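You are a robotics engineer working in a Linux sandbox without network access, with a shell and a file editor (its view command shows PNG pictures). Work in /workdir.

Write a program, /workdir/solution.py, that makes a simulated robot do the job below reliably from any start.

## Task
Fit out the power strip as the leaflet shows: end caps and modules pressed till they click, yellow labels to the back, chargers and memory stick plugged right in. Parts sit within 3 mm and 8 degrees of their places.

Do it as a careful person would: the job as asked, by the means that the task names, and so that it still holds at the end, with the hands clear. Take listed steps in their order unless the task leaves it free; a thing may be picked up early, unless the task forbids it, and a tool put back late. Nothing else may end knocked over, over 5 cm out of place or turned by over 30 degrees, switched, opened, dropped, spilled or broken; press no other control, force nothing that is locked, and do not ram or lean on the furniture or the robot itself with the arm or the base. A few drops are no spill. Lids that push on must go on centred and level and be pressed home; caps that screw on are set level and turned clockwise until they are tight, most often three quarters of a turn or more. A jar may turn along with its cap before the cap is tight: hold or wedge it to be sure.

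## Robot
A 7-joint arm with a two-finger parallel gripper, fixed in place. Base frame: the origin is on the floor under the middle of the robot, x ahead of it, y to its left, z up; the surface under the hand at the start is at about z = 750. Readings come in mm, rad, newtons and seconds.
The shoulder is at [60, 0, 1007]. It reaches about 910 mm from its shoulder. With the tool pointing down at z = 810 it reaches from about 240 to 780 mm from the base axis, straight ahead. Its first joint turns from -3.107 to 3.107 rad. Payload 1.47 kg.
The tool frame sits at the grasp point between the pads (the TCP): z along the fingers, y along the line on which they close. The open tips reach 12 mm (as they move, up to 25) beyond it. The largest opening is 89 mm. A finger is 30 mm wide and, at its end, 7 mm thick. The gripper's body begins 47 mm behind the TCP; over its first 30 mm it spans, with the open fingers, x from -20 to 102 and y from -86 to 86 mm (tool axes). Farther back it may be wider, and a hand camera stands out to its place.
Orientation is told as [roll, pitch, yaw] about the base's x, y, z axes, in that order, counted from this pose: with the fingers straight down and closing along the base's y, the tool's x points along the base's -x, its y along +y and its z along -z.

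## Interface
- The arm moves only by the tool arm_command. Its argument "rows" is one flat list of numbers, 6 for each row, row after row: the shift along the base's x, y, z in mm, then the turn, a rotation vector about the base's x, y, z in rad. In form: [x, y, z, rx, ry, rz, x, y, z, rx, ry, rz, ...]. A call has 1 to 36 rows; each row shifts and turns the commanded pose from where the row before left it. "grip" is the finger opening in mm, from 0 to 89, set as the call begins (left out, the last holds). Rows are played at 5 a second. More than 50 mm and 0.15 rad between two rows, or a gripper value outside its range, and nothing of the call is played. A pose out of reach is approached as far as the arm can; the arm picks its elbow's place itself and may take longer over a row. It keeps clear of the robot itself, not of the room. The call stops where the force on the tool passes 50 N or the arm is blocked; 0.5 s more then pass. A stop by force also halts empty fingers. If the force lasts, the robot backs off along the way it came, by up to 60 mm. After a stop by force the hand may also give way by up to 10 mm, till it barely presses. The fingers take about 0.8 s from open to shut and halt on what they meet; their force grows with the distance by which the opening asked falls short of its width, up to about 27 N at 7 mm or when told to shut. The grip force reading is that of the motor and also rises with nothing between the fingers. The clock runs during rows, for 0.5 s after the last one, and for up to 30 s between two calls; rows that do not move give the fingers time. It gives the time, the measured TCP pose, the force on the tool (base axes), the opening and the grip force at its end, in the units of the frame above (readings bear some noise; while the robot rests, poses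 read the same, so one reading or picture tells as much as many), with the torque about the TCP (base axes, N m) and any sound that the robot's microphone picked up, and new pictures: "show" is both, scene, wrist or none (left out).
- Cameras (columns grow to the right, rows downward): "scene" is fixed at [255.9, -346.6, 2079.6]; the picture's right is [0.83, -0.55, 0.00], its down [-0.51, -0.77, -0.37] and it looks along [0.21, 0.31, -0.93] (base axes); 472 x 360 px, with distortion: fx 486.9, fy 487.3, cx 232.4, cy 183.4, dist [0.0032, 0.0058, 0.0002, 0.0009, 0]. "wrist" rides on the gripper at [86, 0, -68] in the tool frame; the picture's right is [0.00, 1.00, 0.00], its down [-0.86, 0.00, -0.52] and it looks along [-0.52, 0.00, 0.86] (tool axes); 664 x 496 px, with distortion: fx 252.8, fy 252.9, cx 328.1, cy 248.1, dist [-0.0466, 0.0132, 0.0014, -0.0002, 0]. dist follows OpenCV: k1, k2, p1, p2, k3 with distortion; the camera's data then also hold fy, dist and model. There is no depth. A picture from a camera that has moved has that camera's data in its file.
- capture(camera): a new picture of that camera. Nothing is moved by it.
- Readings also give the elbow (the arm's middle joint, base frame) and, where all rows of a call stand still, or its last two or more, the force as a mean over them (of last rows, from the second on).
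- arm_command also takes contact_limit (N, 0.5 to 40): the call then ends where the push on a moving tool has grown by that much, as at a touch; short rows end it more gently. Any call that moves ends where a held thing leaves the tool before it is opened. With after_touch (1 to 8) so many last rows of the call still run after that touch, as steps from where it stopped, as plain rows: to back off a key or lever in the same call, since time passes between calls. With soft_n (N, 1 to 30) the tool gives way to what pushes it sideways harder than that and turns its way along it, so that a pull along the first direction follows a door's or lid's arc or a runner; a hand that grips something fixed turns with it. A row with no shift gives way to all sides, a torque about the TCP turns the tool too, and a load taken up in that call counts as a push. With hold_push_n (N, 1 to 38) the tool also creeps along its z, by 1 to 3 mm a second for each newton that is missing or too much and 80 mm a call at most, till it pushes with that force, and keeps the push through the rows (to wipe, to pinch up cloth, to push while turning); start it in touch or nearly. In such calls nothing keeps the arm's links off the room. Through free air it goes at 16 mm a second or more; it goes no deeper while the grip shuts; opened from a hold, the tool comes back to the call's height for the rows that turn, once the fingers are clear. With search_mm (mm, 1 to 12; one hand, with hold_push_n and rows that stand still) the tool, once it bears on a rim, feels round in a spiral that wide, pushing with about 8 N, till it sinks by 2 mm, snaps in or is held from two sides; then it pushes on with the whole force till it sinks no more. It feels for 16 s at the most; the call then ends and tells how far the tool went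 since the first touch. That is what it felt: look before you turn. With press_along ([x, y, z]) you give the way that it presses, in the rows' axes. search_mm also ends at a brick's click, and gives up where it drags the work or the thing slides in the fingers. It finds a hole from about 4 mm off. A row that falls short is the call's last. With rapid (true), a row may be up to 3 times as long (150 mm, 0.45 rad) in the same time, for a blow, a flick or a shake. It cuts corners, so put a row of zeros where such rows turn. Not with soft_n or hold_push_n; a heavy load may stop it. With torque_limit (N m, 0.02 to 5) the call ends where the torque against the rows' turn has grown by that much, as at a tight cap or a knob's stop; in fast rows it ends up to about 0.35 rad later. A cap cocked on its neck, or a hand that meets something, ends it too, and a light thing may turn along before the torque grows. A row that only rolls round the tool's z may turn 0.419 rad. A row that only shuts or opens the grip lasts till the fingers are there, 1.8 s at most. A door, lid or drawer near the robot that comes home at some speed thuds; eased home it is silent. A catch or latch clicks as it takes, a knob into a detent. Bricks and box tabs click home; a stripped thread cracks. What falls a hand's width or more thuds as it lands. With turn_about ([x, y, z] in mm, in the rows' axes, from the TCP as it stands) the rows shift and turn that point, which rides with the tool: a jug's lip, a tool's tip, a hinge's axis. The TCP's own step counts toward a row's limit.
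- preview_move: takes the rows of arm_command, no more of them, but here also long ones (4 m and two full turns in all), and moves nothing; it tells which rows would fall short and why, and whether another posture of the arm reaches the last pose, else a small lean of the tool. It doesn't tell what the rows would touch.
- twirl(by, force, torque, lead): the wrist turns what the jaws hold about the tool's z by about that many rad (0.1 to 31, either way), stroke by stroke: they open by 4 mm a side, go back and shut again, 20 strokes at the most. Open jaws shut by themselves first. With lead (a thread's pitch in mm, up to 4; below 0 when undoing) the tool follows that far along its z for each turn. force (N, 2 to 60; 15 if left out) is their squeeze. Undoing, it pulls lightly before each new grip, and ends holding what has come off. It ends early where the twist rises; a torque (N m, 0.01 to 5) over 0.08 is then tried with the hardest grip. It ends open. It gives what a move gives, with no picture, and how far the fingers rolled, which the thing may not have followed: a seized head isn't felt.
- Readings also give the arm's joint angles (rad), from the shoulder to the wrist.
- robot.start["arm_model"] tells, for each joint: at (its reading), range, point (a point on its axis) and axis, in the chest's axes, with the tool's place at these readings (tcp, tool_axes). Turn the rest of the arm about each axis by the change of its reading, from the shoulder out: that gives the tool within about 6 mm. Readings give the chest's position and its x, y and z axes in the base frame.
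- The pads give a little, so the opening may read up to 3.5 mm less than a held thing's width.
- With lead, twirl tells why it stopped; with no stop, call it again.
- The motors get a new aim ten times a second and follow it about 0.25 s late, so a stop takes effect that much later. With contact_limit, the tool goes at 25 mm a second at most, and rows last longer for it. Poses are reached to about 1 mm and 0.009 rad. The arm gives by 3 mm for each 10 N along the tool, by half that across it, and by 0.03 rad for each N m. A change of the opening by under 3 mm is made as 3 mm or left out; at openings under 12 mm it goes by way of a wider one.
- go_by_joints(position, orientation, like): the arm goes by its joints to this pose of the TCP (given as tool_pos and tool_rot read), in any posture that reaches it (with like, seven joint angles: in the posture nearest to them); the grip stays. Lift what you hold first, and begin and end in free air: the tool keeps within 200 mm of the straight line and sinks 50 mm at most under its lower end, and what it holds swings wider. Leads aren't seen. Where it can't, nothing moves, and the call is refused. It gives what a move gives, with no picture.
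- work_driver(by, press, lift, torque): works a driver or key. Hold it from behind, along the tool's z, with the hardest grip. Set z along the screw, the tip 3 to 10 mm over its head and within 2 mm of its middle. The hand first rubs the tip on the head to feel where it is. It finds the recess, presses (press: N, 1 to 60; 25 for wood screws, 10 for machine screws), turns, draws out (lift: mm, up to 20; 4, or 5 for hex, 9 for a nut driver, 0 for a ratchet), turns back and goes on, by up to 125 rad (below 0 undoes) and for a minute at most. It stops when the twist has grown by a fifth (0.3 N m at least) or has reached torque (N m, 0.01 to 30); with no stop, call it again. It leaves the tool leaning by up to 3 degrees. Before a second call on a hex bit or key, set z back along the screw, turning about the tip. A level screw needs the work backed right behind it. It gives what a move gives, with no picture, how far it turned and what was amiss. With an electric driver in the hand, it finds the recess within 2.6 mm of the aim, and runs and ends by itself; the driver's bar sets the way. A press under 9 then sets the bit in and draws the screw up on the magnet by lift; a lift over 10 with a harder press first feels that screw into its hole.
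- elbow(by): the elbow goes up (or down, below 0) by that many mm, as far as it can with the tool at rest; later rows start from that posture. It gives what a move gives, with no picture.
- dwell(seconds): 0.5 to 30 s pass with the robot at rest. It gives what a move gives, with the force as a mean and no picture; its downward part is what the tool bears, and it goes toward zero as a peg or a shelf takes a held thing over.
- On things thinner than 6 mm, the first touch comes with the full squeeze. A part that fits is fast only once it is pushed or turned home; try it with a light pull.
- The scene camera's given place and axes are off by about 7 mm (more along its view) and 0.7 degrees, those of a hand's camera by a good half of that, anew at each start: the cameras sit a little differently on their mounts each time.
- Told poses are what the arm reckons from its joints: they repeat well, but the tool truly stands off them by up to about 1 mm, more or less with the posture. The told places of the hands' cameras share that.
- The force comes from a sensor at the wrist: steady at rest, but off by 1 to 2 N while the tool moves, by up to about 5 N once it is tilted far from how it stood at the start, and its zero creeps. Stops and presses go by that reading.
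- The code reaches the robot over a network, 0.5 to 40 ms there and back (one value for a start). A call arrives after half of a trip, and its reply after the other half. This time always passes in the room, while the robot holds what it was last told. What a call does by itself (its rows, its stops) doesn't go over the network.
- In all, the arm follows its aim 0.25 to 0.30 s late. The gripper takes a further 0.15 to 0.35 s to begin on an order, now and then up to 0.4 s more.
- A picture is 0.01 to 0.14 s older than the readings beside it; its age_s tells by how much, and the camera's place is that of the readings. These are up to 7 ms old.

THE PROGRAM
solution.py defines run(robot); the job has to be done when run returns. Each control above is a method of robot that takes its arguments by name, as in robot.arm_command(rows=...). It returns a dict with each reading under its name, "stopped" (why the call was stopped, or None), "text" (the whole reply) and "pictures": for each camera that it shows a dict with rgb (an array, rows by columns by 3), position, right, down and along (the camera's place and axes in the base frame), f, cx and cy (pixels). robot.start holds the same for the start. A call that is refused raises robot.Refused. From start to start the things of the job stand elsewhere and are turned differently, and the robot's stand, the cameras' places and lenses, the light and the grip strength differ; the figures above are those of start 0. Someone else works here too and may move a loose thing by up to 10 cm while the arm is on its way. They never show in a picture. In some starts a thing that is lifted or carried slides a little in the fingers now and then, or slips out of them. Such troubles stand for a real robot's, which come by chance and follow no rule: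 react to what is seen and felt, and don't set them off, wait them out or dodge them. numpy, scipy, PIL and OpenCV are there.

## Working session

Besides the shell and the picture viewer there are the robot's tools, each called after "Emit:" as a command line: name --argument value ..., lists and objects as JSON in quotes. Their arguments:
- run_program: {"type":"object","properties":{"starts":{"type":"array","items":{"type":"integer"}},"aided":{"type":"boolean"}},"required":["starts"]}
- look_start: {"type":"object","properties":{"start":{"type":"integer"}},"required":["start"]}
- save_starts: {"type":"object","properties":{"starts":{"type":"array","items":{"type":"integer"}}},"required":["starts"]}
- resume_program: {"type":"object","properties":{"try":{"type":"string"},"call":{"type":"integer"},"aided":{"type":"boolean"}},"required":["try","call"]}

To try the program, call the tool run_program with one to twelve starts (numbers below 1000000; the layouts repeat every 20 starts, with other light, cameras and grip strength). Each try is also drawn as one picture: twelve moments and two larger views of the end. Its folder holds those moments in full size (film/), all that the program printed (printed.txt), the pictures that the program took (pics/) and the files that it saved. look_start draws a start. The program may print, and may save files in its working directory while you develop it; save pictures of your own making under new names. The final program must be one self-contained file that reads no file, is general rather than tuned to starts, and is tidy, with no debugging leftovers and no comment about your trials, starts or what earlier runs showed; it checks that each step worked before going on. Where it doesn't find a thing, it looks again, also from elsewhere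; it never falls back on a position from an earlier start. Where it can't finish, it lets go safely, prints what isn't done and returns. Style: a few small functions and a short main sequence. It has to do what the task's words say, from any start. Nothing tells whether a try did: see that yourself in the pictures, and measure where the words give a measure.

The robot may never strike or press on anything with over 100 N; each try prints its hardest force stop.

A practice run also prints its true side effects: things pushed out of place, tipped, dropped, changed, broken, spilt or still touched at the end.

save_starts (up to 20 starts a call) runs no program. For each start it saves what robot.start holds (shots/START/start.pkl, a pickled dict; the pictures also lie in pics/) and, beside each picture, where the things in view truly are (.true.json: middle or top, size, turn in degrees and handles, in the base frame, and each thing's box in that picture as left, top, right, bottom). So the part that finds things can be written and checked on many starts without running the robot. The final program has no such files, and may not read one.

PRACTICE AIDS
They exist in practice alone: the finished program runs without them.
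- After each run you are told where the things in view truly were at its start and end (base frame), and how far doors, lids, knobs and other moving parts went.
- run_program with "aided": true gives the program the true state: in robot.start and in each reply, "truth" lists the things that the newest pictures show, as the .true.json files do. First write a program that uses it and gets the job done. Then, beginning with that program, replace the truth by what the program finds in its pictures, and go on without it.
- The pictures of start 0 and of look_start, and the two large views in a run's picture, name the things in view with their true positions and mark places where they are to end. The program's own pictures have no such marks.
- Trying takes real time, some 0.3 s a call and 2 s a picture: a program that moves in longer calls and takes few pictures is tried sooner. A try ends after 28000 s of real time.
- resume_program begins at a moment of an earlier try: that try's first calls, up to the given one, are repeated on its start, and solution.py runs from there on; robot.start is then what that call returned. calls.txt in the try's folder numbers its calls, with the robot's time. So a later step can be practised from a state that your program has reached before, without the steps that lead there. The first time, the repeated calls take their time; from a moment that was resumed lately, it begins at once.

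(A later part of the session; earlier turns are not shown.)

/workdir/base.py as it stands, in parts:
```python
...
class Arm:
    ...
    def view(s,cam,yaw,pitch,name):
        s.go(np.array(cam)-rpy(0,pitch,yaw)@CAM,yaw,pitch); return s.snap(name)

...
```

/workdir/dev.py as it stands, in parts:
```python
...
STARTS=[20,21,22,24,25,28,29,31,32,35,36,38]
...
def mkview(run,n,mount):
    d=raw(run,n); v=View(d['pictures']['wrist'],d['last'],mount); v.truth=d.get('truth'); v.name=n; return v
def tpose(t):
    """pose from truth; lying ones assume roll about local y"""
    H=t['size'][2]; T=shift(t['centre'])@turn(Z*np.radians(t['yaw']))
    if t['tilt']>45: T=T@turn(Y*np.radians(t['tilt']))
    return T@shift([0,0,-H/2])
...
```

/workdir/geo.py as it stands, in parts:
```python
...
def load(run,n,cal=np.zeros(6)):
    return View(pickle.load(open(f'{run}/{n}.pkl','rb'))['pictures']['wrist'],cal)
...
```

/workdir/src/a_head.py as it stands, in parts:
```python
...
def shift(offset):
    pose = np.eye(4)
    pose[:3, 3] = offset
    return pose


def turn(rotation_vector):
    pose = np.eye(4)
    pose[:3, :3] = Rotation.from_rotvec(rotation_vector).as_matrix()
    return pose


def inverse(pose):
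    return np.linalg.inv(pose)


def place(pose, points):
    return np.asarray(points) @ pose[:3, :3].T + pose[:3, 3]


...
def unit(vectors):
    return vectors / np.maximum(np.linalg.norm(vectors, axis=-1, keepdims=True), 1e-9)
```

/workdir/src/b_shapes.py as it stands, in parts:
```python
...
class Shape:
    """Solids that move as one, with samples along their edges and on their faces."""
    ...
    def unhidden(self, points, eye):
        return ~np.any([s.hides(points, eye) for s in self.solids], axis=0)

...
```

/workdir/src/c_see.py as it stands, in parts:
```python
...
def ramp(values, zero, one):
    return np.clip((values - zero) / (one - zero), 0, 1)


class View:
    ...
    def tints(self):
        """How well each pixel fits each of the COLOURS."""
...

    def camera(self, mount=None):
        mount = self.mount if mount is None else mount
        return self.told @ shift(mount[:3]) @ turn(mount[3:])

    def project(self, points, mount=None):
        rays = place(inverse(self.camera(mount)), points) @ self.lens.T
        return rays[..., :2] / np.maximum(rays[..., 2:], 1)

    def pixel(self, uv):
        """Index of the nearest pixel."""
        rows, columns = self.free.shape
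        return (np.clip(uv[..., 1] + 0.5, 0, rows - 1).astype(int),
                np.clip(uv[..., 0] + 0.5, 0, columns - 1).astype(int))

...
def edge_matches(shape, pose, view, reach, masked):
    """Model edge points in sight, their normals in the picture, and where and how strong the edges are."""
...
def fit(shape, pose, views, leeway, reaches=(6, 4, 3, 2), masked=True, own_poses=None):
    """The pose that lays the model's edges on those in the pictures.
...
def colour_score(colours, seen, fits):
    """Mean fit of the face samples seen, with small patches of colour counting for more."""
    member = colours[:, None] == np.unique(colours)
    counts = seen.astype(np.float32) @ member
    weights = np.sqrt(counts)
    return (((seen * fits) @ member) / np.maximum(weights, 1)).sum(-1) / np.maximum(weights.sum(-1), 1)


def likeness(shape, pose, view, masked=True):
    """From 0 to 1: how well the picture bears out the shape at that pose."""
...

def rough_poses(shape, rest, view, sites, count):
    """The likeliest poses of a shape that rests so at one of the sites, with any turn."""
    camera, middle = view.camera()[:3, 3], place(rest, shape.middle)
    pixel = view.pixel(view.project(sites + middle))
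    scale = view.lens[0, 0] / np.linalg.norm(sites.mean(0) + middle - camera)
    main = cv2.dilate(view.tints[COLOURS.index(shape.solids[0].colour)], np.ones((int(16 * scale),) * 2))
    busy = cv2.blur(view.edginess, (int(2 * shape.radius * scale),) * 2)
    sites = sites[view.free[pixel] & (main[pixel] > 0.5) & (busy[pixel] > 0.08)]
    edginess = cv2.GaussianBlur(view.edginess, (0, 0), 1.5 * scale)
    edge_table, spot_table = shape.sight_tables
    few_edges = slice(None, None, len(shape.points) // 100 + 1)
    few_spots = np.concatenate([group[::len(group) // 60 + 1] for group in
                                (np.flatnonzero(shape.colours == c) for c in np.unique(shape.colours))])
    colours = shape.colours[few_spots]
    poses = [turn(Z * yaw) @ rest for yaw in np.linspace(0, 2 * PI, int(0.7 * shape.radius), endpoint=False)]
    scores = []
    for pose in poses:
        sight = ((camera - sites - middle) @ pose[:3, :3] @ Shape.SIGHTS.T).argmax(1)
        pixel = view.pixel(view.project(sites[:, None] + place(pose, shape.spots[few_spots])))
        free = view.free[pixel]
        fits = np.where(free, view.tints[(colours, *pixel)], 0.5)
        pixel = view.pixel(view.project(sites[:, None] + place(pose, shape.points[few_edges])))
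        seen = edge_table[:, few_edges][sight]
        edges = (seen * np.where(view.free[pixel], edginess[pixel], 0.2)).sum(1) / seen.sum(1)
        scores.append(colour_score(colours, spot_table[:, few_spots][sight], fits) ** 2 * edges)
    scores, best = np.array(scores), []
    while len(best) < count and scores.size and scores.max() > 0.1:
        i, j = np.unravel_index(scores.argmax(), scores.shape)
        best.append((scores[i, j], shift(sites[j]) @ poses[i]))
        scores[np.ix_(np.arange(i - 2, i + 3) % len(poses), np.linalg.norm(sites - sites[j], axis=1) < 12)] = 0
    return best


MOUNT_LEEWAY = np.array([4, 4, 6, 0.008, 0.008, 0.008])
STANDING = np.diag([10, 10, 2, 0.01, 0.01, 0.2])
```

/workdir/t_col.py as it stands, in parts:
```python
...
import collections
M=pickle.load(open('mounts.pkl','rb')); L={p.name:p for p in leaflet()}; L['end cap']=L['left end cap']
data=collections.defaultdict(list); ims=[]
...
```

```bash
cd /workdir; cat >> dev.py <<'EOF'
def diag(v,shape,T,size=600,pad=14,masked=True,aspect=1):
    uv=v.project(place(T,shape.corners)); c=(uv.min(0)+uv.max(0))/2; r=(uv.max(0)-uv.min(0)).max()/2+pad; s=size/2/r
    M=np.array([[s,0,size/2-s*c[0]],[0,s,size/2*aspect-s*c[1]]])
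    im=cv2.warpAffine((np.clip(v.image*.8,0,1)**.6*255).astype(np.uint8)[:,:,::-1].copy(),M,(size,int(size*aspect)),flags=cv2.INTER_CUBIC)
    P=lambda a:tuple((a*s+M[:,2]).round().astype(int).tolist())
    m=edge_matches(shape,T,v,2,masked)
    if m:
        u=v.project(place(T,m[0])); g=ramp(m[3],.01,.04)*ramp(np.linalg.norm(u-m[2],axis=1),1.5,.6)
        for a,q in zip(u,g): cv2.circle(im,P(a),1,(0,255,0) if q>.5 else (0,0,255),-1)
    u=v.project(place(T,shape.spots)); seen=shape.unhidden(shape.spots,place(inverse(T),v.camera()[:3,3])); f=v.tints[(shape.colours,*v.pixel(u))]
    for a,q in zip(u[seen],f[seen]):
        if q<.5: cv2.drawMarker(im,P(a),(255,128,0),cv2.MARKER_TILTED_CROSS,5)
    return im
EOF
cat > t1.py <<'EOF'
from dev import *
S=Shape(STRIP,5); M=pickle.load(open('mounts.pkl','rb')); ims=[]
for s,n in ((28,'c2'),(22,'c2'),(28,'c3')):
    v=mkview(f'runs/007_start{s}',n,M[s]); T=fit(S,tpose([t for t in v.truth if t['name']=='power strip'][0]),[v],STANDING,(3,2,2))
    if n=='c3': ims.append(cv2.rotate(diag(v,S,T,1300)[:,420:880],0))
    else: ims.append(diag(v,S,T,1300,aspect=.36))
cv2.imwrite('v/a.png',np.vstack(ims))
EOF
python t1.py
```

```text
(no output)
```

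View /workdir/v/a.png

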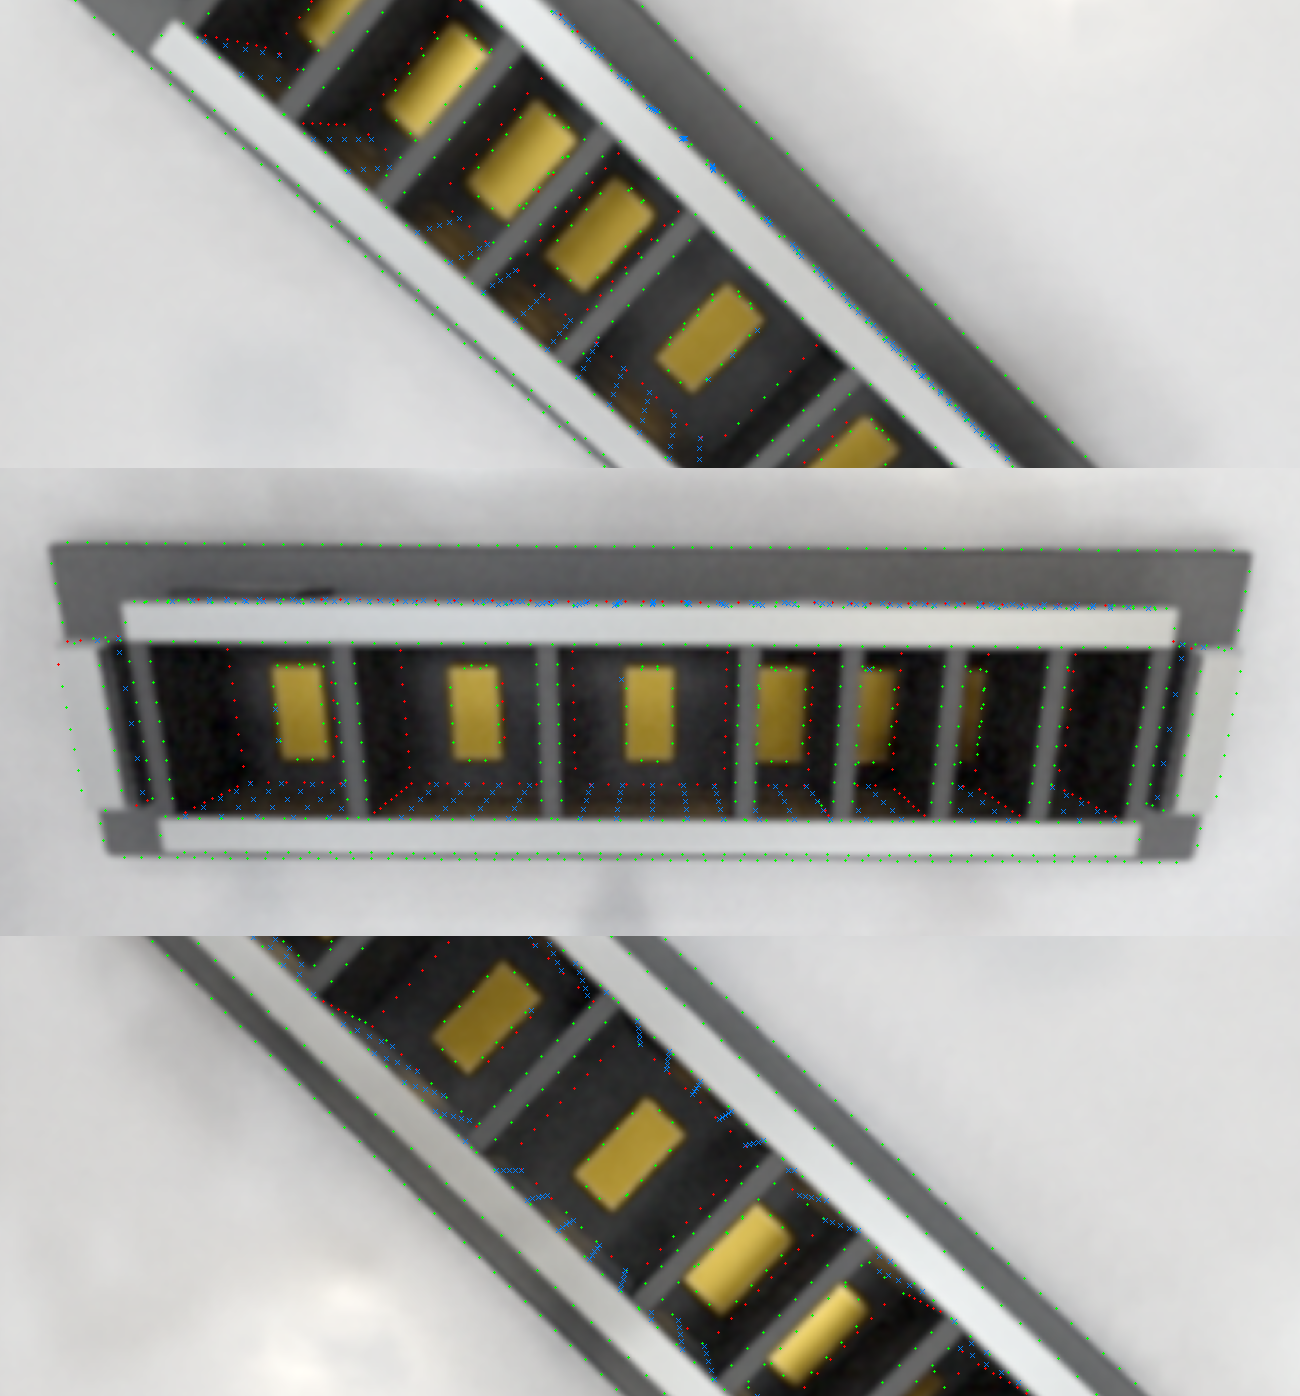

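```bash
cd /workdir; cat > src/b_shapes.py <<'EOF'
# ---------------------------------------------------------------- solid models

HUES = dict(yellow=50, orange=22, red=3, green=122, blue=220, purple=270)
COLOURS = ['dark', 'grey', 'light', *HUES]


class Solid:
    """A convex piece of one colour. Of a shiny one, only the top is relied on."""

    def __init__(self, corners, colour=None, shiny=False):
        self.corners, self.colour, self.shiny = np.array(corners, float), colour, shiny

    @cached_property
    def planes(self):
        return np.unique(ConvexHull(self.corners).equations.round(4) + 0.0, axis=0)

    def moved(self, pose):
        return Solid(place(pose, self.corners), self.colour, self.shiny)

    def depth(self, points):
        """How far each point lies behind each face."""
        return -(points @ self.planes[:, :3].T + self.planes[:, 3])

    def hides(self, points, eye):
        depth = self.depth(points) - 0.05
        rate = (eye - points) @ self.planes[:, :3].T
        crossing = depth / np.where(abs(rate) < 1e-9, 1e-9, rate)
        enter = np.where(rate <= -1e-9, crossing, 0).max(1)
        return np.maximum(enter, 0) < np.where(rate > -1e-9, crossing, 1).min(1)

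    def edge_samples(self, spacing):
        """Rows of a point, the edge's direction and the normals of its two faces."""
        touching, normals = abs(self.depth(self.corners)) < 0.05, self.planes[:, :3]
        for i, j in combinations(range(len(normals)), 2):
            ends = self.corners[touching[:, i] & touching[:, j]]
            length = np.linalg.norm(ends[-1] - ends[0]) if len(ends) > 1 else 0
            if length > 2 and (not self.shiny or normals[[i, j], 2].max() > 0.9):
                for point in np.linspace(ends[0], ends[-1], max(1, int(length / spacing)) + 2)[1:-1]:
                    yield point, (ends[-1] - ends[0]) / length, normals[i], normals[j]

    def face_samples(self, spacing):
        steps = spacing * np.mgrid[-20:21, -20:21].reshape(2, -1).T
        for plane in self.planes:
            if not self.shiny or plane[2] > 0.9:
                corners = self.corners[abs(self.corners @ plane[:3] + plane[3]) < 0.05]
                grid = corners.mean(0) + steps @ np.linalg.svd(corners - corners.mean(0))[2][:2]
                rims = abs(self.planes[:, :3] @ plane[:3]) < 0.999
                yield from grid[(self.depth(grid)[:, rims] > 1.2).all(1)]


def block(xs, ys, zs, *looks):
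    return Solid(list(product(xs, ys, zs)), *looks)


def rounded(half_x, half_y, radius, zs, colour):
    """An upright block with round corners."""
    return Solid([(sx * (half_x - radius + radius * np.cos(a)), sy * (half_y - radius + radius * np.sin(a)), z)
                  for sx, sy, a, z in product((-1, 1), (-1, 1), np.linspace(0, PI / 2, 4), zs)], colour)


def mark(xs, ys, z, colour):
    """A patch of colour on a top face."""
    return block(xs, ys, (z - 0.5, z + 0.15), colour, True)


class Shape:
    """Solids that move as one, with samples along their edges and on their faces."""

    SIGHTS = unit(np.array([d for d in product(range(-2, 3), repeat=3) if max(map(abs, d)) == 2], float))

    def __init__(self, solids, spacing=3.0):
        self.solids = solids
        self.corners = np.vstack([s.corners for s in solids])
        self.middle = (self.corners.min(0) + self.corners.max(0)) / 2
        self.radius = np.linalg.norm(self.corners - self.middle, axis=1).max()
        coloured = [s for s in solids if s.colour]
        edges = np.array([row for s in coloured for row in s.edge_samples(spacing)])
        self.points, self.directions, self.sides = edges[:, 0], edges[:, 1], edges[:, 2:]
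        faces = [(p, COLOURS.index(s.colour)) for s in coloured for p in s.face_samples(1.7 * spacing)]
        self.spots, self.colours = (np.array(column) for column in zip(*faces))

    def unhidden(self, points, eye):
        return ~np.any([s.hides(points, eye) for s in self.solids], axis=0)

    def edges_seen(self, eye):
        """Sharp edges in sight, and blunt ones where they make the outline."""
        facing = np.einsum('nij,nj->ni', self.sides, eye - self.points) > 0
        sharp = (self.sides[:, 0] * self.sides[:, 1]).sum(1) < 0.3
        return self.unhidden(self.points, eye) & (sharp | (facing[:, 0] != facing[:, 1]))

    @cached_property
    def sight_tables(self):
        """Which edge and face samples show from each of the SIGHTS."""
        eyes = self.middle + 300 * self.SIGHTS
        return (np.array([self.edges_seen(eye) for eye in eyes]),
                np.array([self.unhidden(self.spots, eye) for eye in eyes]))

    @cached_property
    def rests(self):
        """The ways it can rest on the plane z = 0, upright first, with its middle over the origin."""
        hull, poses = Solid(self.corners), []
        for down in (-Z, X, -X, Y, -Y, Z):
            normal = hull.planes[np.argmax(hull.planes[:, :3] @ down / hull.depth(self.middle)), :3]
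            pose = turn(Rotation.align_vectors([-Z], [normal])[0].as_rotvec()) @ shift(-self.middle)
            poses.append(shift(-Z * place(pose, self.corners)[:, 2].min()) @ pose)
        return poses


def module_shape(width, colour, marks=()):
    half, foot = width / 2 - 0.1, width / 2 - 2.5
    stem = [(sx * (foot - inset), sy * (20 - inset), z)
            for sx, sy, (inset, z) in product((-1, 1), (-1, 1), ((1.7, 0), (0, 2), (0, 28)))]
    return Shape([block((-half, half), (-22.4, 22.4), (27.2, 38.8), colour), Solid(stem, 'dark'),
                  mark((1.8 - half, half - 1.8), (14.2, 21.1), 38.8, 'yellow'), *marks])


def charger_shape(colour, *marks):
    return Shape([rounded(17.8, 9.9, 6.5, (19.3, 68.7), colour), block((-11, 11), (-2, 2), (0, 19.3)), *marks])


DIVIDERS = (-114.95, -69.35, -23.7, 21.95, 45.15, 68.4, 91.65, 114.9)
BAYS = [(left + right) / 2 for left, right in zip(DIVIDERS, DIVIDERS[1:])]
STRIP = ([block((-154.8, 154.8), (-42.3, 42.3), (0, 5), 'dark')]
         + [block((-116.2, 116.2), (20.3 * s, 28.7 * s), (5, 41.9), 'light', True) for s in (-1, 1)]
         + [block((126 * s, 135.4 * s), (-19.6, 19.6), (5, 38), 'light', True) for s in (-1, 1)]
         + [block((x - 2.28, x + 2.28), (-20.3, 20.3), (5, 40.9), 'dark', True) for x in DIVIDERS]
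         + [block((x - 6, x + 6), (-12, 12), (5, 13), 'yellow', True) for x in BAYS])
CAP = Shape([rounded(12.8, 28.7, 2.5, (0, 44.6), 'dark')])
STICK = Shape([rounded(4.4, 8.9, 2.5, (12.2, 54.7), 'blue'), block((-2.2, 2.2), (-6, 6), (0, 12.2))])


@dataclass(eq=False)
class Part:
    name: str
    shape: Shape
    along: float        # its place along the strip
    seat: float         # height of its lowest point over the table when home
    mouth: float        # the same when it just begins to enter
    stand: float = 3    # the same when it stands ready, in a tray or holder
    pose: np.ndarray = None


def leaflet():
    """The parts in the leaflet's order."""
    def module(name, bay, width, colour, *marks):
        return Part(name, module_shape(width, colour, marks), BAYS[bay], 14, 42)

    return [Part('left end cap', CAP, -130.7, 8, 38),
            Part('right end cap', CAP, 130.7, 8, 38),
            module('switch module', 0, 45, 'grey', mark((-9.3, 9.3), (-16.3, 10), 39.2, 'red')),
            module('white socket module', 1, 45, 'light'),
            module('orange socket module', 2, 45, 'orange'),
            module('usb module', 3, 22.5, 'blue', mark((-2.7, 2.7), (-6.3, 6.3), 38.8, 'dark')),
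            module('network module', 4, 22.5, 'green'),
            module('video module', 5, 22.5, 'purple'),
            module('blank module', 6, 22.5, 'dark'),
            Part('white charger', charger_shape('light', mark((-4.4, 4.4), (-1.6, 1.6), 68.7, 'dark')),
                 BAYS[1], 34, 53, 7),
            Part('black charger', charger_shape('dark'), BAYS[2], 34, 53, 7),
            Part('memory stick', STICK, BAYS[3], 41, 53, 14)]


EOF
cat > t_dims.py <<'EOF'
from dev import *
# fit contact size/height and check strip dims by residuals
M=pickle.load(open('mounts.pkl','rb')); S=Shape(STRIP,5); obs=[]
for s in (22,24,28,29,32,36,38):
    V=[mkview(f'runs/007_start{s}',f'c{i}',M[s]) for i in range(5)]
    T=fit(S,tpose([t for t in V[0].truth if t['name']=='power strip'][0]),V,STANDING,(3,2,2))
    obs+=[(v,T) for v in V]
def solve(name,sel,feats):
    A=[];b=[];w=[]
    for v,T in obs:
        p,n,f,c=edge_matches(S,T,v,3,True); k=sel(p)
        if not k.any(): continue
        p,n,f,c=p[k],n[k],f[k],c[k]; u=v.project(place(T,p))
        A.append(np.array([((v.project(place(T,p+0.01*g(p)))-u)*n).sum(1)/.01 for g in feats]).T); b.append(((f-u)*n).sum(1)); w.append(np.clip(c/.1,0,1)**2)
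    A,b,w=map(np.concatenate,(A,b,w)); x=np.zeros(len(feats))
    for i in range(10):
        W=w/(1+((b-A@x)/.4)**2); x=np.linalg.solve(A.T*W@A,A.T*W@b)
    print(name,x,np.median(abs(b-A@x)))
B=np.array(BAYS); D=np.array(DIVIDERS)
near=lambda p,B:B[abs(p[:,:1]-B).argmin(1)]
O=lambda p:np.ones((len(p),1))
solve('contact dz,hx,hy,dx,dy',lambda p:abs(p[:,2]-13)<.1,[lambda p:O(p)*Z,lambda p:np.sign(p[:,:1]-near(p,B)[:,None])*X,lambda p:np.sign(p[:,1:2])*Y,lambda p:O(p)*X,lambda p:O(p)*Y])
solve('div dz,hx,dx,scale',lambda p:(abs(p[:,2]-40.9)<.1)&(abs(p[:,1])<20),[lambda p:O(p)*Z,lambda p:np.sign(p[:,:1]-near(p,D)[:,None])*X,lambda p:O(p)*X,lambda p:p[:,:1]/100*X])
solve('rail dz,in,out,end,dy',lambda p:abs(p[:,2]-41.9)<.1,[lambda p:O(p)*Z,lambda p:np.sign(p[:,1:2])*(abs(p[:,1:2])<20.4)*Y,lambda p:np.sign(p[:,1:2])*(abs(p[:,1:2])>28.6)*Y,lambda p:np.sign(p[:,:1])*X,lambda p:O(p)*Y])
solve('base dz,hx,hy,dx,dy',lambda p:p[:,2]<5.1,[lambda p:O(p)*Z,lambda p:np.sign(p[:,:1])*X,lambda p:np.sign(p[:,1:2])*Y,lambda p:O(p)*X,lambda p:O(p)*Y])
solve('post dz,in,out,hy',lambda p:abs(p[:,2]-38)<.1,[lambda p:O(p)*Z,lambda p:np.sign(p[:,:1])*(abs(p[:,:1])<126.1)*X,lambda p:np.sign(p[:,:1])*(abs(p[:,:1])>135.3)*X,lambda p:np.sign(p[:,1:2])*Y])
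EOF
python t_dims.py
```

```text
contact dz,hx,hy,dx,dy [-0.98 -0.01  0.04 -0.04 -0.  ] 0.11895500431815048
div dz,hx,dx,scale [ 0.11 -0.1   0.01 -0.1 ] 0.13647513286645155
rail dz,in,out,end,dy [-1.09  0.32  0.12  0.63 -0.02] 0.13152370847566636
base dz,hx,hy,dx,dy [ 0.57 -0.2  -0.06 -0.03  0.01] 0.11564235199917013
post dz,in,out,hy [-0.28  0.27  0.12 -0.27] 0.16120135042032407
```

```bash
cd /workdir; python - <<'EOF'
s=open('src/b_shapes.py').read()
a=s.index('DIVIDERS = '); b=s.index('CAP = ')
s=s[:a]+'''DIVIDERS = (-114.8, -69.25, -23.7, 21.95, 45.15, 68.35, 91.6, 114.8)
BAYS = [(left + right) / 2 for left, right in zip(DIVIDERS, DIVIDERS[1:])]
STRIP = ([block((-154.7, 154.7), (-42.3, 42.3), (0, 6), 'dark')]
         + [block((-116.8, 116.8), (20.6 * s, 28.8 * s), (6, 41.8), 'light', True) for s in (-1, 1)]
         + [block((126.2 * s, 135.5 * s), (-19.4, 19.4), (6, 38.6), 'light', True) for s in (-1, 1)]
         + [block((x - 2.2, x + 2.2), (-20.6, 20.6), (6, 41.8), 'dark', True) for x in DIVIDERS]
         + [block((x - 6, x + 6), (-12, 12), (6, 12.9), 'yellow', True) for x in BAYS])
'''+s[b:]
open('src/b_shapes.py','w').write(s)

s=open('src/c_see.py').read()
a=s.index("    @cached_property\n    def edginess"); b=s.index("    def camera(")
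s=s[:a]+'''    def grain(self, blur):
        """Edge strength, and the same times the cosine and sine of twice the edge's slant."""
        dx, dy = (cv2.Sobel(self.image, cv2.CV_32F, *order) / 8 for order in ((1, 0), (0, 1)))
        tensor = np.dstack([dx * dx + dy * dy, dx * dx - dy * dy, 2 * dx * dy]).reshape(*self.free.shape, 3, 3).sum(3)
        power = tensor[..., :1] + 1e-9
        grain = tensor / power * ramp(np.sqrt(power), 0.015, 0.05) * self.free[..., None]
        return cv2.GaussianBlur(grain, (0, 0), blur) * max(1, 0.6 * blur)

'''+s[b:]
a=s.index("def rough_poses"); b=s.index("MOUNT_LEEWAY = ")
s=s[:a]+'''def rough_poses(shape, rest, view, sites, count):
    """The likeliest poses of a shape that rests so at one of the sites, with any turn."""
    camera, middle = view.camera(), place(rest, shape.middle)
    scale = view.lens[0, 0] / np.linalg.norm(sites.mean(0) + middle - camera[:3, 3])
    grain, tints = view.grain(1.5 * scale), np.where(view.free, view.tints, 0.5)
    main = cv2.dilate(view.tints[COLOURS.index(shape.solids[0].colour)], np.ones((int(16 * scale),) * 2))
    busy = cv2.blur(grain[..., 0], (int(2 * shape.radius * scale),) * 2)
    sites = sites[(view.free & (main > 0.5) & (busy > 0.08))[view.pixel(view.project(sites + middle))]]
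    edges = slice(None, None, len(shape.points) // 100 + 1)
    spots = np.concatenate([group[::len(group) // 60 + 1] for group in
                            (np.flatnonzero(shape.colours == c) for c in np.unique(shape.colours))])
    to_picture = view.lens @ camera[:3, :3].T
    rays = (to_picture @ (sites - camera[:3, 3]).T).astype(np.float32)

    def pixels(points, among):
        u, v, w = rays[:, among, None] + (to_picture @ points.T).astype(np.float32)[:, None]
        u, v = np.clip(u / w, 0, grain.shape[1] - 1), np.clip(v / w, 0, grain.shape[0] - 1)
        return u, v, (v + 0.5).astype(np.int32) * grain.shape[1] + (u + 0.5).astype(np.int32)

    def scores_at(pose):
        sight = ((camera[:3, 3] - sites - middle) @ (pose[:3, :3] @ Shape.SIGHTS.T)).argmax(1)
        index = pixels(place(pose, shape.spots[spots]), slice(None))[2] + shape.colours[spots] * view.free.size
        scores = colour_score(shape.colours[spots], shape.sight_tables[1][:, spots][sight], tints.take(index))
        good = scores > 0.45
        u, v, index = pixels(place(pose, shape.points[edges]), good)
        du, dv, dw = (to_picture @ pose[:3, :3] @ shape.directions[edges].T).astype(np.float32)
        du, dv, found = du - u * dw, dv - v * dw, grain.reshape(-1, 3).take(index, axis=0)
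        along = ((dv * dv - du * du) * found[..., 1] - 2 * du * dv * found[..., 2]) / (du * du + dv * dv + 1e-9)
        seen = shape.sight_tables[0][:, edges][sight[good]]
        scores[good] *= (seen * np.clip(along, 0, 0.5)).sum(1) / seen.sum(1) * 2
        return scores * good

    poses = [turn(Z * yaw) @ rest for yaw in np.linspace(0, 2 * PI, int(0.7 * shape.radius), endpoint=False)]
    scores, best = np.array([scores_at(pose) for pose in poses]), []
    while len(best) < count and scores.size and scores.max() > 0.05:
        i, j = np.unravel_index(scores.argmax(), scores.shape)
        best.append((scores[i, j], shift(sites[j]) @ poses[i]))
        scores[np.ix_(np.arange(i - 2, i + 3) % len(poses), np.linalg.norm(sites - sites[j], axis=1) < 12)] = 0
    return best


'''+s[b:]
s=s.replace("""    member = colours[:, None] == np.unique(colours)
    counts = seen.astype(np.float32) @ member
    weights = np.sqrt(counts)
""","""    member = (colours[:, None] == np.unique(colours)).astype(np.float32)
    weights = np.sqrt(seen @ member)
""")
open('src/c_see.py','w').write(s)
EOF
python t_cal.py
```

```text
20 [(0.85, 0.91, 1, [8.0, 0.0, 0.0]), (0.55, 0.58, 181, [7.0, 6.0, -2.0]), (0.62, 0.55, 181, [8.0, 0.0, -0.0]), (0.54, 0.52, 1, [0.0, 46.0, -1.0])] 0.8
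    [0.97, 0.94, 0.97, 0.96, 0.94]
    [-0.26  0.08 -0.11] 1.06 mount [-1.47  6.21  3.87 -0.22  0.24 -0.28] spread [0.03 0.15 0.16] [0.95, 0.94, 0.97, 0.84, 0.93] [0.6, 0.59, 0.62, 0.53, 0.55] 1.8
21 [(0.88, 0.74, 0, [7.0, 0.0, 11.0]), (0.6, 0.61, 180, [7.0, 6.0, 11.0]), (0.54, 0.59, 0, [6.0, 45.0, 9.0]), (0.63, 0.59, 180, [7.0, -0.0, 11.0])] 0.4
    [0.99, 0.51, 0.96, 0.56, 0.97]
    [ 0.19 -0.29  0.17] -0.58 mount [-0.54  0.25 12.54  0.02 -0.05  0.77] spread [0.1  0.12 0.2 ] [0.97, 0.95, 0.95, 0.94, 0.98] [0.57, 0.59, 0.59, 0.59, 0.54] 1.4
22 [(0.78, 0.86, 0, [6.0, 3.0, 2.0]), (0.52, 0.61, 0, [5.0, 25.0, -1.0]), (0.5, 0.61, 0, [6.0, 49.0, 1.0]), (0.57, 0.59, 180, [3.0, 2.0, -4.0])] 0.4
    [0.98, 0.97, 0.97, 0.97, 0.98]
    [ 0.34  0.01 -0.25] 0.14 mount [ 0.89  3.35  4.52 -0.02  0.31 -0.14] spread [0.06 0.06 0.21] [0.96, 0.95, 0.96, 0.95, 0.97] [0.58, 0.57, 0.61, 0.59, 0.56] 1.3
24 [(0.84, 0.82, 1, [-3.0, -4.0, -8.0]), (0.64, 0.53, 181, [-3.0, -4.0, -8.0]), (0.47, 0.49, 180, [-17.0, 41.0, -8.0]), (0.47, 0.46, 0, [-10.0, 18.0, -8.0])] 0.5
    [0.76, 0.87, 0.85, 0.85, 0.96]
    [-0.02 -0.32 -0.41] 0.55 mount [-2.08  0.05 -9.19 -0.11 -0.29 -0.19] spread [0.08 0.17 0.16] [0.97, 0.82, 0.86, 0.83, 0.92] [0.64, 0.49, 0.59, 0.52, 0.6] 1.4
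25 [(0.9, 0.84, 0, [2.0, -7.0, 3.0]), (0.7, 0.69, 180, [2.0, -6.0, 4.0]), (0.56, 0.6, 0, [2.0, 39.0, 2.0]), (0.54, 0.59, 0, [2.0, 16.0, 2.0])] 0.4
    [0.92, 0.93, 0.89, 0.91, 0.88]
    [-0.63 -0.06  0.6 ] -1.04 mount [-4.8   0.32  3.74 -0.   -0.42  0.76] spread [0.22 0.16 0.36] [0.88, 0.94, 0.9, 0.9, 0.92] [0.53, 0.61, 0.59, 0.6, 0.53] 1.3
28 [(0.89, 0.79, -1, [-5.0, 2.0, 0.0]), (0.62, 0.65, -181, [-5.0, 1.0, 1.0]), (0.47, 0.56, -1, [-40.0, -35.0, -1.0]), (0.51, 0.56, -181, [-37.0, -32.0, 1.0])] 0.4
    [0.88, 0.9, 0.95, 0.72, 0.86]
    [-0.26  0.1   0.02] 0.04 mount [ 1.18 -4.68 -2.37 -0.01  0.3  -0.65] spread [0.09 0.07 0.1 ] [0.88, 0.89, 0.95, 0.88, 0.85] [0.56, 0.53, 0.63, 0.52, 0.56] 1.4
29 [(0.78, 0.74, 0, [-1.0, 4.0, -6.0]), (0.61, 0.6, 180, [-1.0, 5.0, -7.0]), (0.53, 0.54, 0, [-8.0, -41.0, -4.0]), (0.48, 0.48, 180, [6.0, 50.0, -7.0])] 0.4
    [0.72, 0.89, 0.86, 0.87, 0.95]
    [-0.49 -0.23 -0.7 ] -0.26 mount [ 3.65  1.33 -4.81 -0.16  0.07  0.11] spread [0.05 0.05 0.23] [0.95, 0.9, 0.86, 0.87, 0.96] [0.61, 0.56, 0.57, 0.55, 0.57] 1.4
31 [(0.83, 0.82, 0, [0.0, -4.0, 0.0]), (0.61, 0.66, -181, [0.0, -5.0, -0.0]), (0.5, 0.53, -181, [2.0, -18.0, -3.0]), (0.39, 0.53, -180, [-12.0, 53.0, -3.0])] 0.4
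    [0.93, 0.86, 0.86, 0.97, 0.97]
    [-0.91  0.09  0.83] -0.12 mount [-2.99  1.95 -0.22  0.12 -0.12 -0.32] spread [0.16 0.2  0.16] [0.91, 0.83, 0.83, 0.87, 0.97] [0.54, 0.55, 0.51, 0.55, 0.61] 1.4
32 [(0.75, 0.86, 0, [2.0, -0.0, 6.0]), (0.61, 0.6, 180, [2.0, 0.0, 6.0]), (0.43, 0.53, 0, [7.0, 17.0, 5.0]), (0.52, 0.52, 0, [16.0, 43.0, 5.0])] 0.4
    [0.98, 0.96, 0.83, 0.95, 0.73]
    [-0.2   0.18  0.  ] 0.05 mount [-0.24 -2.73  5.92 -0.19 -0.01  0.04] spread [0.03 0.09 0.08] [0.98, 0.97, 0.8, 0.94, 0.97] [0.61, 0.63, 0.52, 0.62, 0.58] 1.3
35 [(0.74, 0.74, 0, [-8.0, -2.0, -0.0]), (0.58, 0.59, 180, [-8.0, -1.0, -1.0]), (0.49, 0.53, -1, [-26.0, -43.0, -2.0]), (0.47, 0.47, 0, [9.0, 41.0, -1.0])] 0.4
    [0.94, 0.91, 0.82, 0.89, 0.92]
    [-0.01 -0.51 -0.08] -0.16 mount [-2.69 -7.08 -4.19  0.15  0.19 -0.05] spread [0.06 0.03 0.17] [0.91, 0.9, 0.82, 0.89, 0.9] [0.61, 0.58, 0.55, 0.57, 0.55] 1.3
36 [(0.84, 0.84, 0, [-1.0, 2.0, 2.0]), (0.59, 0.55, 180, [-1.0, 3.0, 1.0]), (0.52, 0.55, 0, [-1.0, -44.0, 3.0]), (0.47, 0.5, 180, [-1.0, 14.0, 2.0])] 0.4
    [0.97, 0.85, 0.81, 0.84, 0.85]
    [ 0.4  -0.5   0.51] 0.14 mount [ 2.37 -1.82 -0.04  0.04 -0.02 -0.01] spread [0.06 0.08 0.07] [0.97, 0.85, 0.8, 0.85, 0.85] [0.6, 0.53, 0.53, 0.53, 0.49] 1.3
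38 [(0.79, 0.86, 0, [3.0, -0.0, -2.0]), (0.51, 0.63, 0, [2.0, 46.0, -4.0]), (0.53, 0.6, 0, [2.0, 22.0, -5.0]), (0.61, 0.59, 180, [3.0, 0.0, -2.0])] 0.4
    [0.97, 0.98, 0.97, 0.97, 0.95]
    [-0.38 -0.55  0.31] -0.38 mount [ 1.66  4.31 -0.18  0.01 -0.25  0.28] spread [0.04 0.03 0.11] [0.97, 0.89, 0.97, 0.97, 0.94] [0.59, 0.54, 0.63, 0.6, 0.55] 1.3
```

```bash
cd /workdir; cat >> src/c_see.py <<'EOF'
def sites_round(centre, radius, height):
    grid = 4.0 * np.mgrid[-radius // 4:radius // 4 + 1, -radius // 4:radius // 4 + 1, :1].reshape(3, -1).T
    return grid[np.linalg.norm(grid, axis=1) <= radius] + [*centre[:2], height]


def sightings(shape, rest, view, sites, count=4):
    """Fitted poses of a shape that rests so at one of the sites, each with its likeness, best first."""
    fitted = [fit(shape, pose, [view], STANDING) for _, pose in rough_poses(shape, rest, view, sites, count)]
    return sorted(((likeness(shape, pose, view), pose) for pose in fitted), key=lambda found: -found[0])


EOF
cat > t_parts.py <<'EOF'
from dev import *
M=pickle.load(open('mounts.pkl','rb')); L={p.name:p for p in leaflet()[2:]}; L['end cap']=leaflet()[0]
for s in STARTS:
    run=f'runs/007_start{s}'; V=[mkview(run,f'v{i}',M[s]) for i in range(3)]; tr={}
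    for v in V:
        for t in v.truth:
            if t['name'] in L: tr[t['name'],tuple(t['centre'])]=t
    out=[]; t0=time.time()
    for n,p in L.items():
        c=[]; ts=[t for t in tr.values() if t['name']==n]
        for v in V:
            for k,rest in enumerate(p.shape.rests):
                if k and n!='video module': break
                c+=sightings(p.shape,rest,v,sites_round(v.tool[:3,3]*1.1,270,750+(2 if k else p.stand)),4 if k==0 else 2)
        d=lambda T:min(np.linalg.norm(place(T,p.shape.middle)-t['centre']) for t in ts)
        per=[max([q for q,T in c if np.linalg.norm(place(T,p.shape.middle)-t['centre'])<6],default=0) for t in ts]
        bad=max([q for q,T in c if d(T)>12],default=0)
        out.append(f"{n[:7]}:{'/'.join('%.2f'%x for x in per)}|{bad:.2f}")
    print(s,' '.join(out),round(time.time()-t0))
EOF
python t_parts.py
```

```text
20 switch :0.00|0.38 white s:0.93|0.29 orange :0.00|0.27 usb mod:0.72|0.07 network:0.48|0.28 video m:0.75|0.30 blank m:0.86|0.44 white c:0.79|0.49 black c:0.42|0.61 memory :0.00|0.59 end cap:0.91/1.00|0.53 4
21 switch :0.00|0.29 white s:0.00|0.32 orange :0.00|0.27 usb mod:0.82|0.00 network:0.00|0.06 video m:0.84|0.43 blank m:0.00|0.51 white c:0.83|0.36 black c:0.30|0.54 memory :0.00|0.56 end cap:0.93/0.98|0.41 4
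22 switch :0.56|0.27 white s:0.86|0.30 orange :0.90|0.23 usb mod:0.83|0.15 network:0.74|0.14 video m:0.93|0.40 blank m:0.86|0.53 white c:0.89|0.48 black c:0.34|0.62 memory :0.72|0.83 end cap:0.92/0.88|0.45 5
24 switch :0.73|0.41 white s:0.90|0.48 orange :0.88|0.48 usb mod:0.86|0.27 network:0.70|0.12 video m:0.80|0.38 blank m:0.88|0.57 white c:0.93|0.54 black c:1.00|0.73 memory :0.91|0.50 end cap:0.80/0.00|0.51 5
25 switch :0.00|0.43 white s:0.62|0.33 orange :0.00|0.24 usb mod:0.70|0.20 network:0.93|0.00 video m:0.77|0.44 blank m:0.96|0.45 white c:0.94|0.48 black c:0.60|0.59 memory :0.90|0.54 end cap:0.80/0.79|0.47 4
28 switch :0.00|0.38 white s:0.90|0.51 orange :0.00|0.18 usb mod:0.81|0.00 network:0.86|0.25 video m:0.83|0.36 blank m:0.87|0.63 white c:0.95|0.49 black c:0.36|0.71 memory :0.82|0.73 end cap:0.95/0.70|0.47 4
29 switch :0.32|0.35 white s:0.79|0.30 orange :0.76|0.17 usb mod:0.76|0.23 network:0.64|0.26 video m:0.85|0.38 blank m:0.84|0.56 white c:0.98|0.44 black c:0.69|0.77 memory :0.92|0.53 end cap:0.83/0.72|0.48 5
31 switch :0.70|0.40 white s:0.81|0.24 orange :0.59|0.25 usb mod:0.78|0.26 network:0.71|0.20 video m:0.77|0.30 blank m:0.78|0.51 white c:1.00|0.45 black c:0.33|0.68 memory :0.00|0.74 end cap:0.73/0.80|0.52 4
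32 switch :0.36|0.30 white s:0.91|0.38 orange :0.91|0.27 usb mod:0.81|0.14 network:0.75|0.26 video m:0.80|0.41 blank m:0.72|0.56 white c:0.92|0.40 black c:0.46|0.80 memory :0.93|0.70 end cap:0.94/0.69|0.47 4
35 switch :0.70|0.39 white s:0.80|0.35 orange :0.55|0.39 usb mod:0.79|0.28 network:0.68|0.19 video m:0.75|0.35 blank m:0.73|0.50 white c:0.95|0.38 black c:0.88|0.67 memory :0.73|0.52 end cap:0.69/0.85|0.40 4
36 switch :0.74|0.23 white s:0.93|0.55 orange :0.00|0.26 usb mod:0.85|0.25 network:0.76|0.25 video m:0.78|0.47 blank m:0.77|0.61 white c:0.00|0.51 black c:0.00|0.59 memory :0.00|0.59 end cap:0.99/0.00|0.48 4
38 switch :0.28|0.32 white s:0.91|0.50 orange :0.00|0.27 usb mod:0.78|0.20 network:0.79|0.25 video m:0.68|0.39 blank m:0.80|0.60 white c:0.92|0.52 black c:0.45|0.66 memory :0.71|0.69 end cap:0.85/0.95|0.57 4
```

```bash
cd /workdir; head -c 7000 runs/006_start13/printed.txt; python - <<'EOF'
import pickle
for n in ['v0','v2','c0','c4']+[f'p{k}' for k in range(12)]:
    d=pickle.load(open(f'runs/007_start24/{n}.pkl','rb'))
    print(n,d['last']['time_s'],d['last']['tool_pos'],[t['centre'] for t in d['truth'] if 'orange' in t['name']])
EOF
```

```text
===== end cap
grip 0 p [ 507.8 -276.3  806.7] e [-0.03 -0.29  0.8 ] F [-0.1  0.3  0.4] op 58.0 27.7 
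lift p [ 507.6 -276.1  821.4] e [-0.23 -0.09  0.5 ] F [ 0.1  0.1 -0.2] op 58.0 28.5 
up p [ 507.7 -276.2  920.1] e [-0.13 -0.19  0.1 ] F [-0.1  0.3 -0.1] op 58.0 27.6 
above p [569.7 143.  844.7] e [-0.3  0.3 -0.2] F [ 0.  -0.1 -0.2] op 58.0 27.8 
go p [570.1 142.7 811.8] e [ 0.1 -0.   0. ] F [-0.2  0.2  0.9] op 58.0 26.8 ['stopped in row 19: the force on the tool changed by as much as was asked; the commanded pose now lies on the r']
height over seat 4.899999999999977
  4.9 p [570.2 142.7 811.8] e [ 0.2 -0.   1.2] F [-0.5  0.2  2.7] op 58.0 27.6 
  4.8 p [570.2 142.7 811.7] e [ 0.2 -0.   2.3] F [-1.2 -0.1  4.7] op 58.0 27.7 
  4.7 p [570.3 142.7 811.6] e [ 0.3 -0.   3.4] F [-2.  -0.2  6.5] op 58.0 28.0 
  4.6 p [570.3 142.8 811.5] e [0.3 0.1 4.5] F [-3.9 -0.7 10.1] op 58.0 27.5 
  3.5 p [570.2 142.5 810.4] e [ 0.2 -0.2  4.6] F [-4.  -0.8 10.4] op 58.0 27.9 ['heard: snap']
  3.5 p [570.2 142.5 810.4] e [ 0.2 -0.2  5.8] F [-4.8 -1.1 12.2] op 58.0 27.9 
  3.5 p [570.3 142.5 810.4] e [ 0.3 -0.2  7. ] F [-5.7 -1.6 14. ] op 58.0 27.8 
  3.5 p [570.3 142.5 810.4] e [ 0.3 -0.2  8.2] F [-6.6 -1.7 16. ] op 58.0 27.5 
  3.5 p [570.3 142.5 810.4] e [ 0.3 -0.2  9.4] F [-8.6 -2.5 19.7] op 58.0 27.7 
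  3.5 p [570.3 142.5 810.4] e [ 0.3 -0.2 10.6] F [-9.8 -2.6 21.5] op 58.0 27.7 
  3.5 p [570.3 142.5 810.4] e [ 0.3 -0.2 11.8] F [-10.6  -2.7  23.1] op 58.0 27.4 
  3.5 p [570.4 142.5 810.4] e [ 0.4 -0.2 13. ] F [-11.6  -3.1  25.1] op 58.0 28.4 
  3.4 p [570.4 142.5 810.3] e [ 0.4 -0.2 14.1] F [-12.1  -3.1  26.7] op 58.0 27.5 
  3.4 p [570.4 142.5 810.3] e [ 0.4 -0.2 15.3] F [-13.3  -3.4  28.7] op 58.0 27.6 
grip 70 p [570.3 142.5 810.3] e [ 0.3 -0.2  0. ] F [0.2 0.5 0.4] op 69.9 0.0 
[{'name': 'end cap', 'centre': [570.0, 141.0, 781.0], 'size': [26.0, 58.0, 45.0], 'yaw': -90.0, 'tilt': 0, 'foot_top_z': [758.0, 803.0]}, {'name': 'end cap', 'centre': [526.0, -361.0, 776.0], 'size': [26.0, 58.0, 45.0], 'yaw': -68.0, 'tilt': 0, 'foot_top_z': [754.0, 799.0]}]
===== end cap
grip 0 p [ 526.7 -362.5  805.3] e [-0.05  0.35 -0.6 ] F [0.3 0.2 0.2] op 58.0 27.6 
lift p [ 526.5 -362.3  820.1] e [-0.25  0.55 -0.8 ] F [0.1 0.2 0. ] op 58.0 27.1 
up p [ 526.7 -362.7  919.1] e [-0.05  0.15 -0.9 ] F [0.2 0.1 0.2] op 58.0 27.3 
above p [ 570.1 -121.9  843.7] e [ 0.1  0.8 -1.2] F [ 0.1  0.2 -0.1] op 58.0 27.0 
go p [ 570.4 -122.1  843.2] e [0.4 0.6 0. ] F [ 0.1 -0.1  0.4] op 58.0 27.1 ['stopped in row 3: the force on the tool changed by as much as was asked; the commanded pose now lies on the ro']
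height over seat 36.30000000000007
  36.4 p [ 570.4 -122.2  843.3] e [0.4 0.5 1.3] F [-0.1  0.   2.5] op 58.0 26.9 
  36.4 p [ 570.5 -122.3  843.3] e [0.5 0.4 2.5] F [-1.   0.1  4.4] op 58.0 27.2 
  36.4 p [ 570.6 -122.3  843.3] e [0.6 0.4 3.7] F [-1.7  0.2  6.2] op 58.0 26.7 
  36.3 p [ 570.6 -122.4  843.2] e [0.6 0.3 4.8] F [-0.9  0.6  7.1] op 58.0 27.5 
  36.2 p [ 570.7 -122.6  843.1] e [0.7 0.1 5.9] F [-2.7  0.9 10.6] op 58.0 27.8 
  36.1 p [ 570.9 -122.5  843. ] e [0.9 0.2 7. ] F [-3.9  1.  12.4] op 58.0 26.9 
  27.1 p [ 569.6 -122.9  834. ] e [-0.4 -0.2 -0.8] F [ 0.1 -1.7 -0.7] op 58.0 27.5 
  27.3 p [ 570.1 -123.   834.2] e [ 0.1 -0.3  0.6] F [-1.7 -1.2  0.5] op 58.0 27.2 
  26.2 p [ 569.7 -122.7  833.1] e [-0.3 -0.   0.7] F [-0.3 -1.9  1.4] op 58.0 27.0 
  24.1 p [ 569.9 -122.8  831. ] e [-0.1 -0.1 -0.2] F [-1.9 -1.4  0.9] op 58.0 27.2 
  23.7 p [ 569.7 -122.7  830.6] e [-0.3 -0.   0.6] F [-0.5 -2.3  1. ] op 58.0 26.8 
  21.5 p [ 569.9 -122.9  828.4] e [-0.1 -0.2 -0.4] F [-1.9 -1.8  0.9] op 58.0 26.6 
  21.4 p [ 569.7 -122.8  828.3] e [-0.3 -0.1  0.7] F [-0.3 -2.4  0.1] op 58.0 26.9 
  20.2 p [ 569.6 -122.8  827.1] e [-0.4 -0.1  0.7] F [-0.7 -2.2  1.2] op 58.0 27.3 
grip 70 p [ 569.9 -122.5  826.9] e [-0.1  0.2 -0.2] F [-0.1  0.2  0.2] op 69.9 0.1 
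[{'name': 'end cap', 'centre': [570.0, 141.0, 781.0], 'size': [26.0, 58.0, 45.0], 'yaw': -90.0, 'tilt': 0, 'foot_top_z': [758.0, 803.0]}, {'name': 'end cap', 'centre': [570.0, -121.0, 782.0], 'size': [26.0, 58.0, 45.0], 'yaw': -90.0, 'tilt': 0, 'foot_top_z': [759.0, 804.0]}]
===== switch module
grip 0 p [635.1 315.5 807.5] e [ 0.1  0.5 -0.3] F [0.2 0.  0.3] op 44.9 27.8 
lift p [635.  315.5 822.3] e [-0.   0.5 -0.5] F [0.2 0.2 0.2] op 44.9 27.8 
up p [634.7 315.6 919.7] e [-0.3  0.6 -0.3] F [ 0.1  0.4 -0.2] op 44.9 27.4 
above p [570.3 102.8 850.6] e [ 0.3  0.7 -0.2] F [-0.1  0.3  0. ] op 44.9 27.6 
go p [570.5 103.  818.7] e [0.5 0.9 0. ] F [0.2 0.4 0.7] op 44.9 27.5 ['stopped in row 18: the force on the tool changed by as much as was asked; the commanded pose now lies on the r']
height over seat -0.09999999999990905
  -0.1 p [570.5 103.  818.7] e [0.5 0.9 1.2] F [-0.5  0.1  2.9] op 44.9 27.6 
  -0.2 p [570.5 103.  818.6] e [0.5 0.9 2.3] F [-1.2  0.   5. ] op 44.9 27.2 
  -0.2 p [570.5 103.1 818.6] e [0.5 1.  3.5] F [-2.3 -0.1  6.8] op 44.9 27.3 
  -0.3 p [570.6 103.1 818.5] e [0.6 1.  4.6] F [-4.1 -0.5 10.5] op 44.9 28.1 
  -0.3 p [570.6 103.2 818.5] e [0.6 1.1 5.8] F [-5.1 -0.6 12.5] op 44.9 28.2 
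  -0.3 p [570.6 103.2 818.5] e [0.6 1.1 7. ] F [-6.1 -0.7 14.4] op 44.9 28.1 
  -0.4 p [570.6 103.3 818.4] e [0.6 1.2 8.1] F [-7.1 -0.9 16.2] op 44.9 27.6 
  -0.4 p [570.6 103.4 818.4] e [0.6 1.3 9.3] F [-7.9 -1.1 18. ] op 44.9 27.2 
  -1.6 p [570.5 103.2 817.2] e [0.5 1.1 9.3] F [-9.5 -1.7 19. ] op 44.9 27.8 ['heard: snap']
  -1.6 p [570.5 103.2 817.2] e [ 0.5  1.1 10.5] F [-10.4  -1.7  22. ] op 44.9 28.2 
  -1.6 p [570.5 103.2 817.2] e [ 0.5  1.1 11.7] F [-11.3  -1.9  23.9] op 44.9 27.6 
  -1.6 p [570.5 103.2 817.2] e [ 0.5  1.1 12.9] F [-12.3  -2.2  25.7] op 44.9 28.4 
  -1.7 p [570.5 103.2 817.1] e [ 0.5  1.1 14. ] F [-13.3  -2.3  27.5] op 44.9 28.9 
  -1.7 p [570.6 103.2 817.1] e [ 0.6  1.1 15.2] F [-14.2  -2.5  29.4] op 44.9 27.5 
grip 57 p [570.5 103.2 817.2] e [0.5 1.1 0.1] F [0.2 0.4 0.6] op 56.8 0.0 
[{'name': 'switch module', 'centre': [570.0, 102.0, 784.0], 'size': [45.0, 45.0, 39.0], 'yaw': -90.0, 'tilt': 0, 'foot_top_z': [764.0, 803.0]}]
===== white socket module
grip 0 p [635.3 237.4 807.7] e [ 0.3  0.4 -0.1] F [0.2 0.6 0.6] op 44.9 28.1 
lift p [636.  237.5 822.4] e [ 1.   0.5 -0.4] F [ 0.3  0.6 -0.1] op 44.9 27.8 
up p [636.2 237.  920.4] e [1.2 0.  0.4] F [ 0.4  0.1 -0.2] op 44.9 28.0 
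above p [570.1  57.3 850.3] e [ 0.1  0.8 -0.5] F [ 0.5  0.4 -0.2] op 44.9 27.5 
go p [570.6  57.4 822.4] e [0.6 0.9 0. ] F [0.  0.2 0.7] op 44.9 28.1 ['stopped in row 17: the force on the tool changed by as much as was asked; the commanded pose now lies on the r']
height over seat 3.6000000000000227
  3.5 p [570.6  57.4 822.3] e [0.6 0.9 1.1] F [-0.5  0.1  2.7] op 44.9 28.1 
  3.4 p [570.6  57.4 822.2] e [0.6 0.9 2.2] F [-1.4  0.1  4.8] op 44.9 27.8 
  3.4 p [570.6  57.4 822.2] e [0.6 0.9 3.4] F [-2.6 -0.1  6.6] op 44.9 27.6 
  3.3 p [570.6  57.4 822.1] e [0.6 0.9 4.5] F [-3.7 -0.1  8.5] op 44.9 27.3 
  3.2 p [570.6  57.5 822. ] e [0.6 1.  5.6] F [-5.8 -0.3 12.3] ov0 5.7 [502.6, 273.0, 1040.3] [[585.0, 343.0, 773.0]]
v2 10.2 [502.8, -271.4, 1041.0] [[585.0, 343.0, 773.0]]
c0 15.6 [544.0, -33.8, 903.4] [[585.0, 343.0, 773.0]]
c4 25.1 [544.4, -66.7, 903.7] [[585.0, 343.0, 773.0]]
p0 35.5 [559.8, -457.4, 869.2] [[585.0, 343.0, 773.0]]
p1 38.9 [481.7, -401.6, 850.0] [[585.0, 343.0, 773.0]]
p2 42.4 [572.7, -386.0, 876.5] [[585.0, 343.0, 773.0]]
p3 45.6 [495.2, -317.6, 850.8] [[585.0, 343.0, 773.0]]
p4 49.0 [583.5, -316.9, 876.0] [[585.0, 343.0, 773.0]]
p5 58.7 [423.3, 159.8, 850.7] [[585.0, 343.0, 773.0]]
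p6 67.1 [583.9, 187.5, 850.4] [[585.0, 343.0, 773.0]]
p7 70.4 [499.3, 235.4, 850.3] [[585.0, 343.0, 773.0]]
p8 73.7 [584.4, 265.6, 850.4] [[585.0, 343.0, 773.0]]
p9 76.7 [499.1, 290.9, 850.7] [[585.0, 343.0, 773.0]]
p10 80.2 [584.3, 343.3, 850.8] [[630.0, 349.0, 773.0]]
p11 83.2 [499.2, 346.0, 850.7] [[630.0, 349.0, 773.0]]
```

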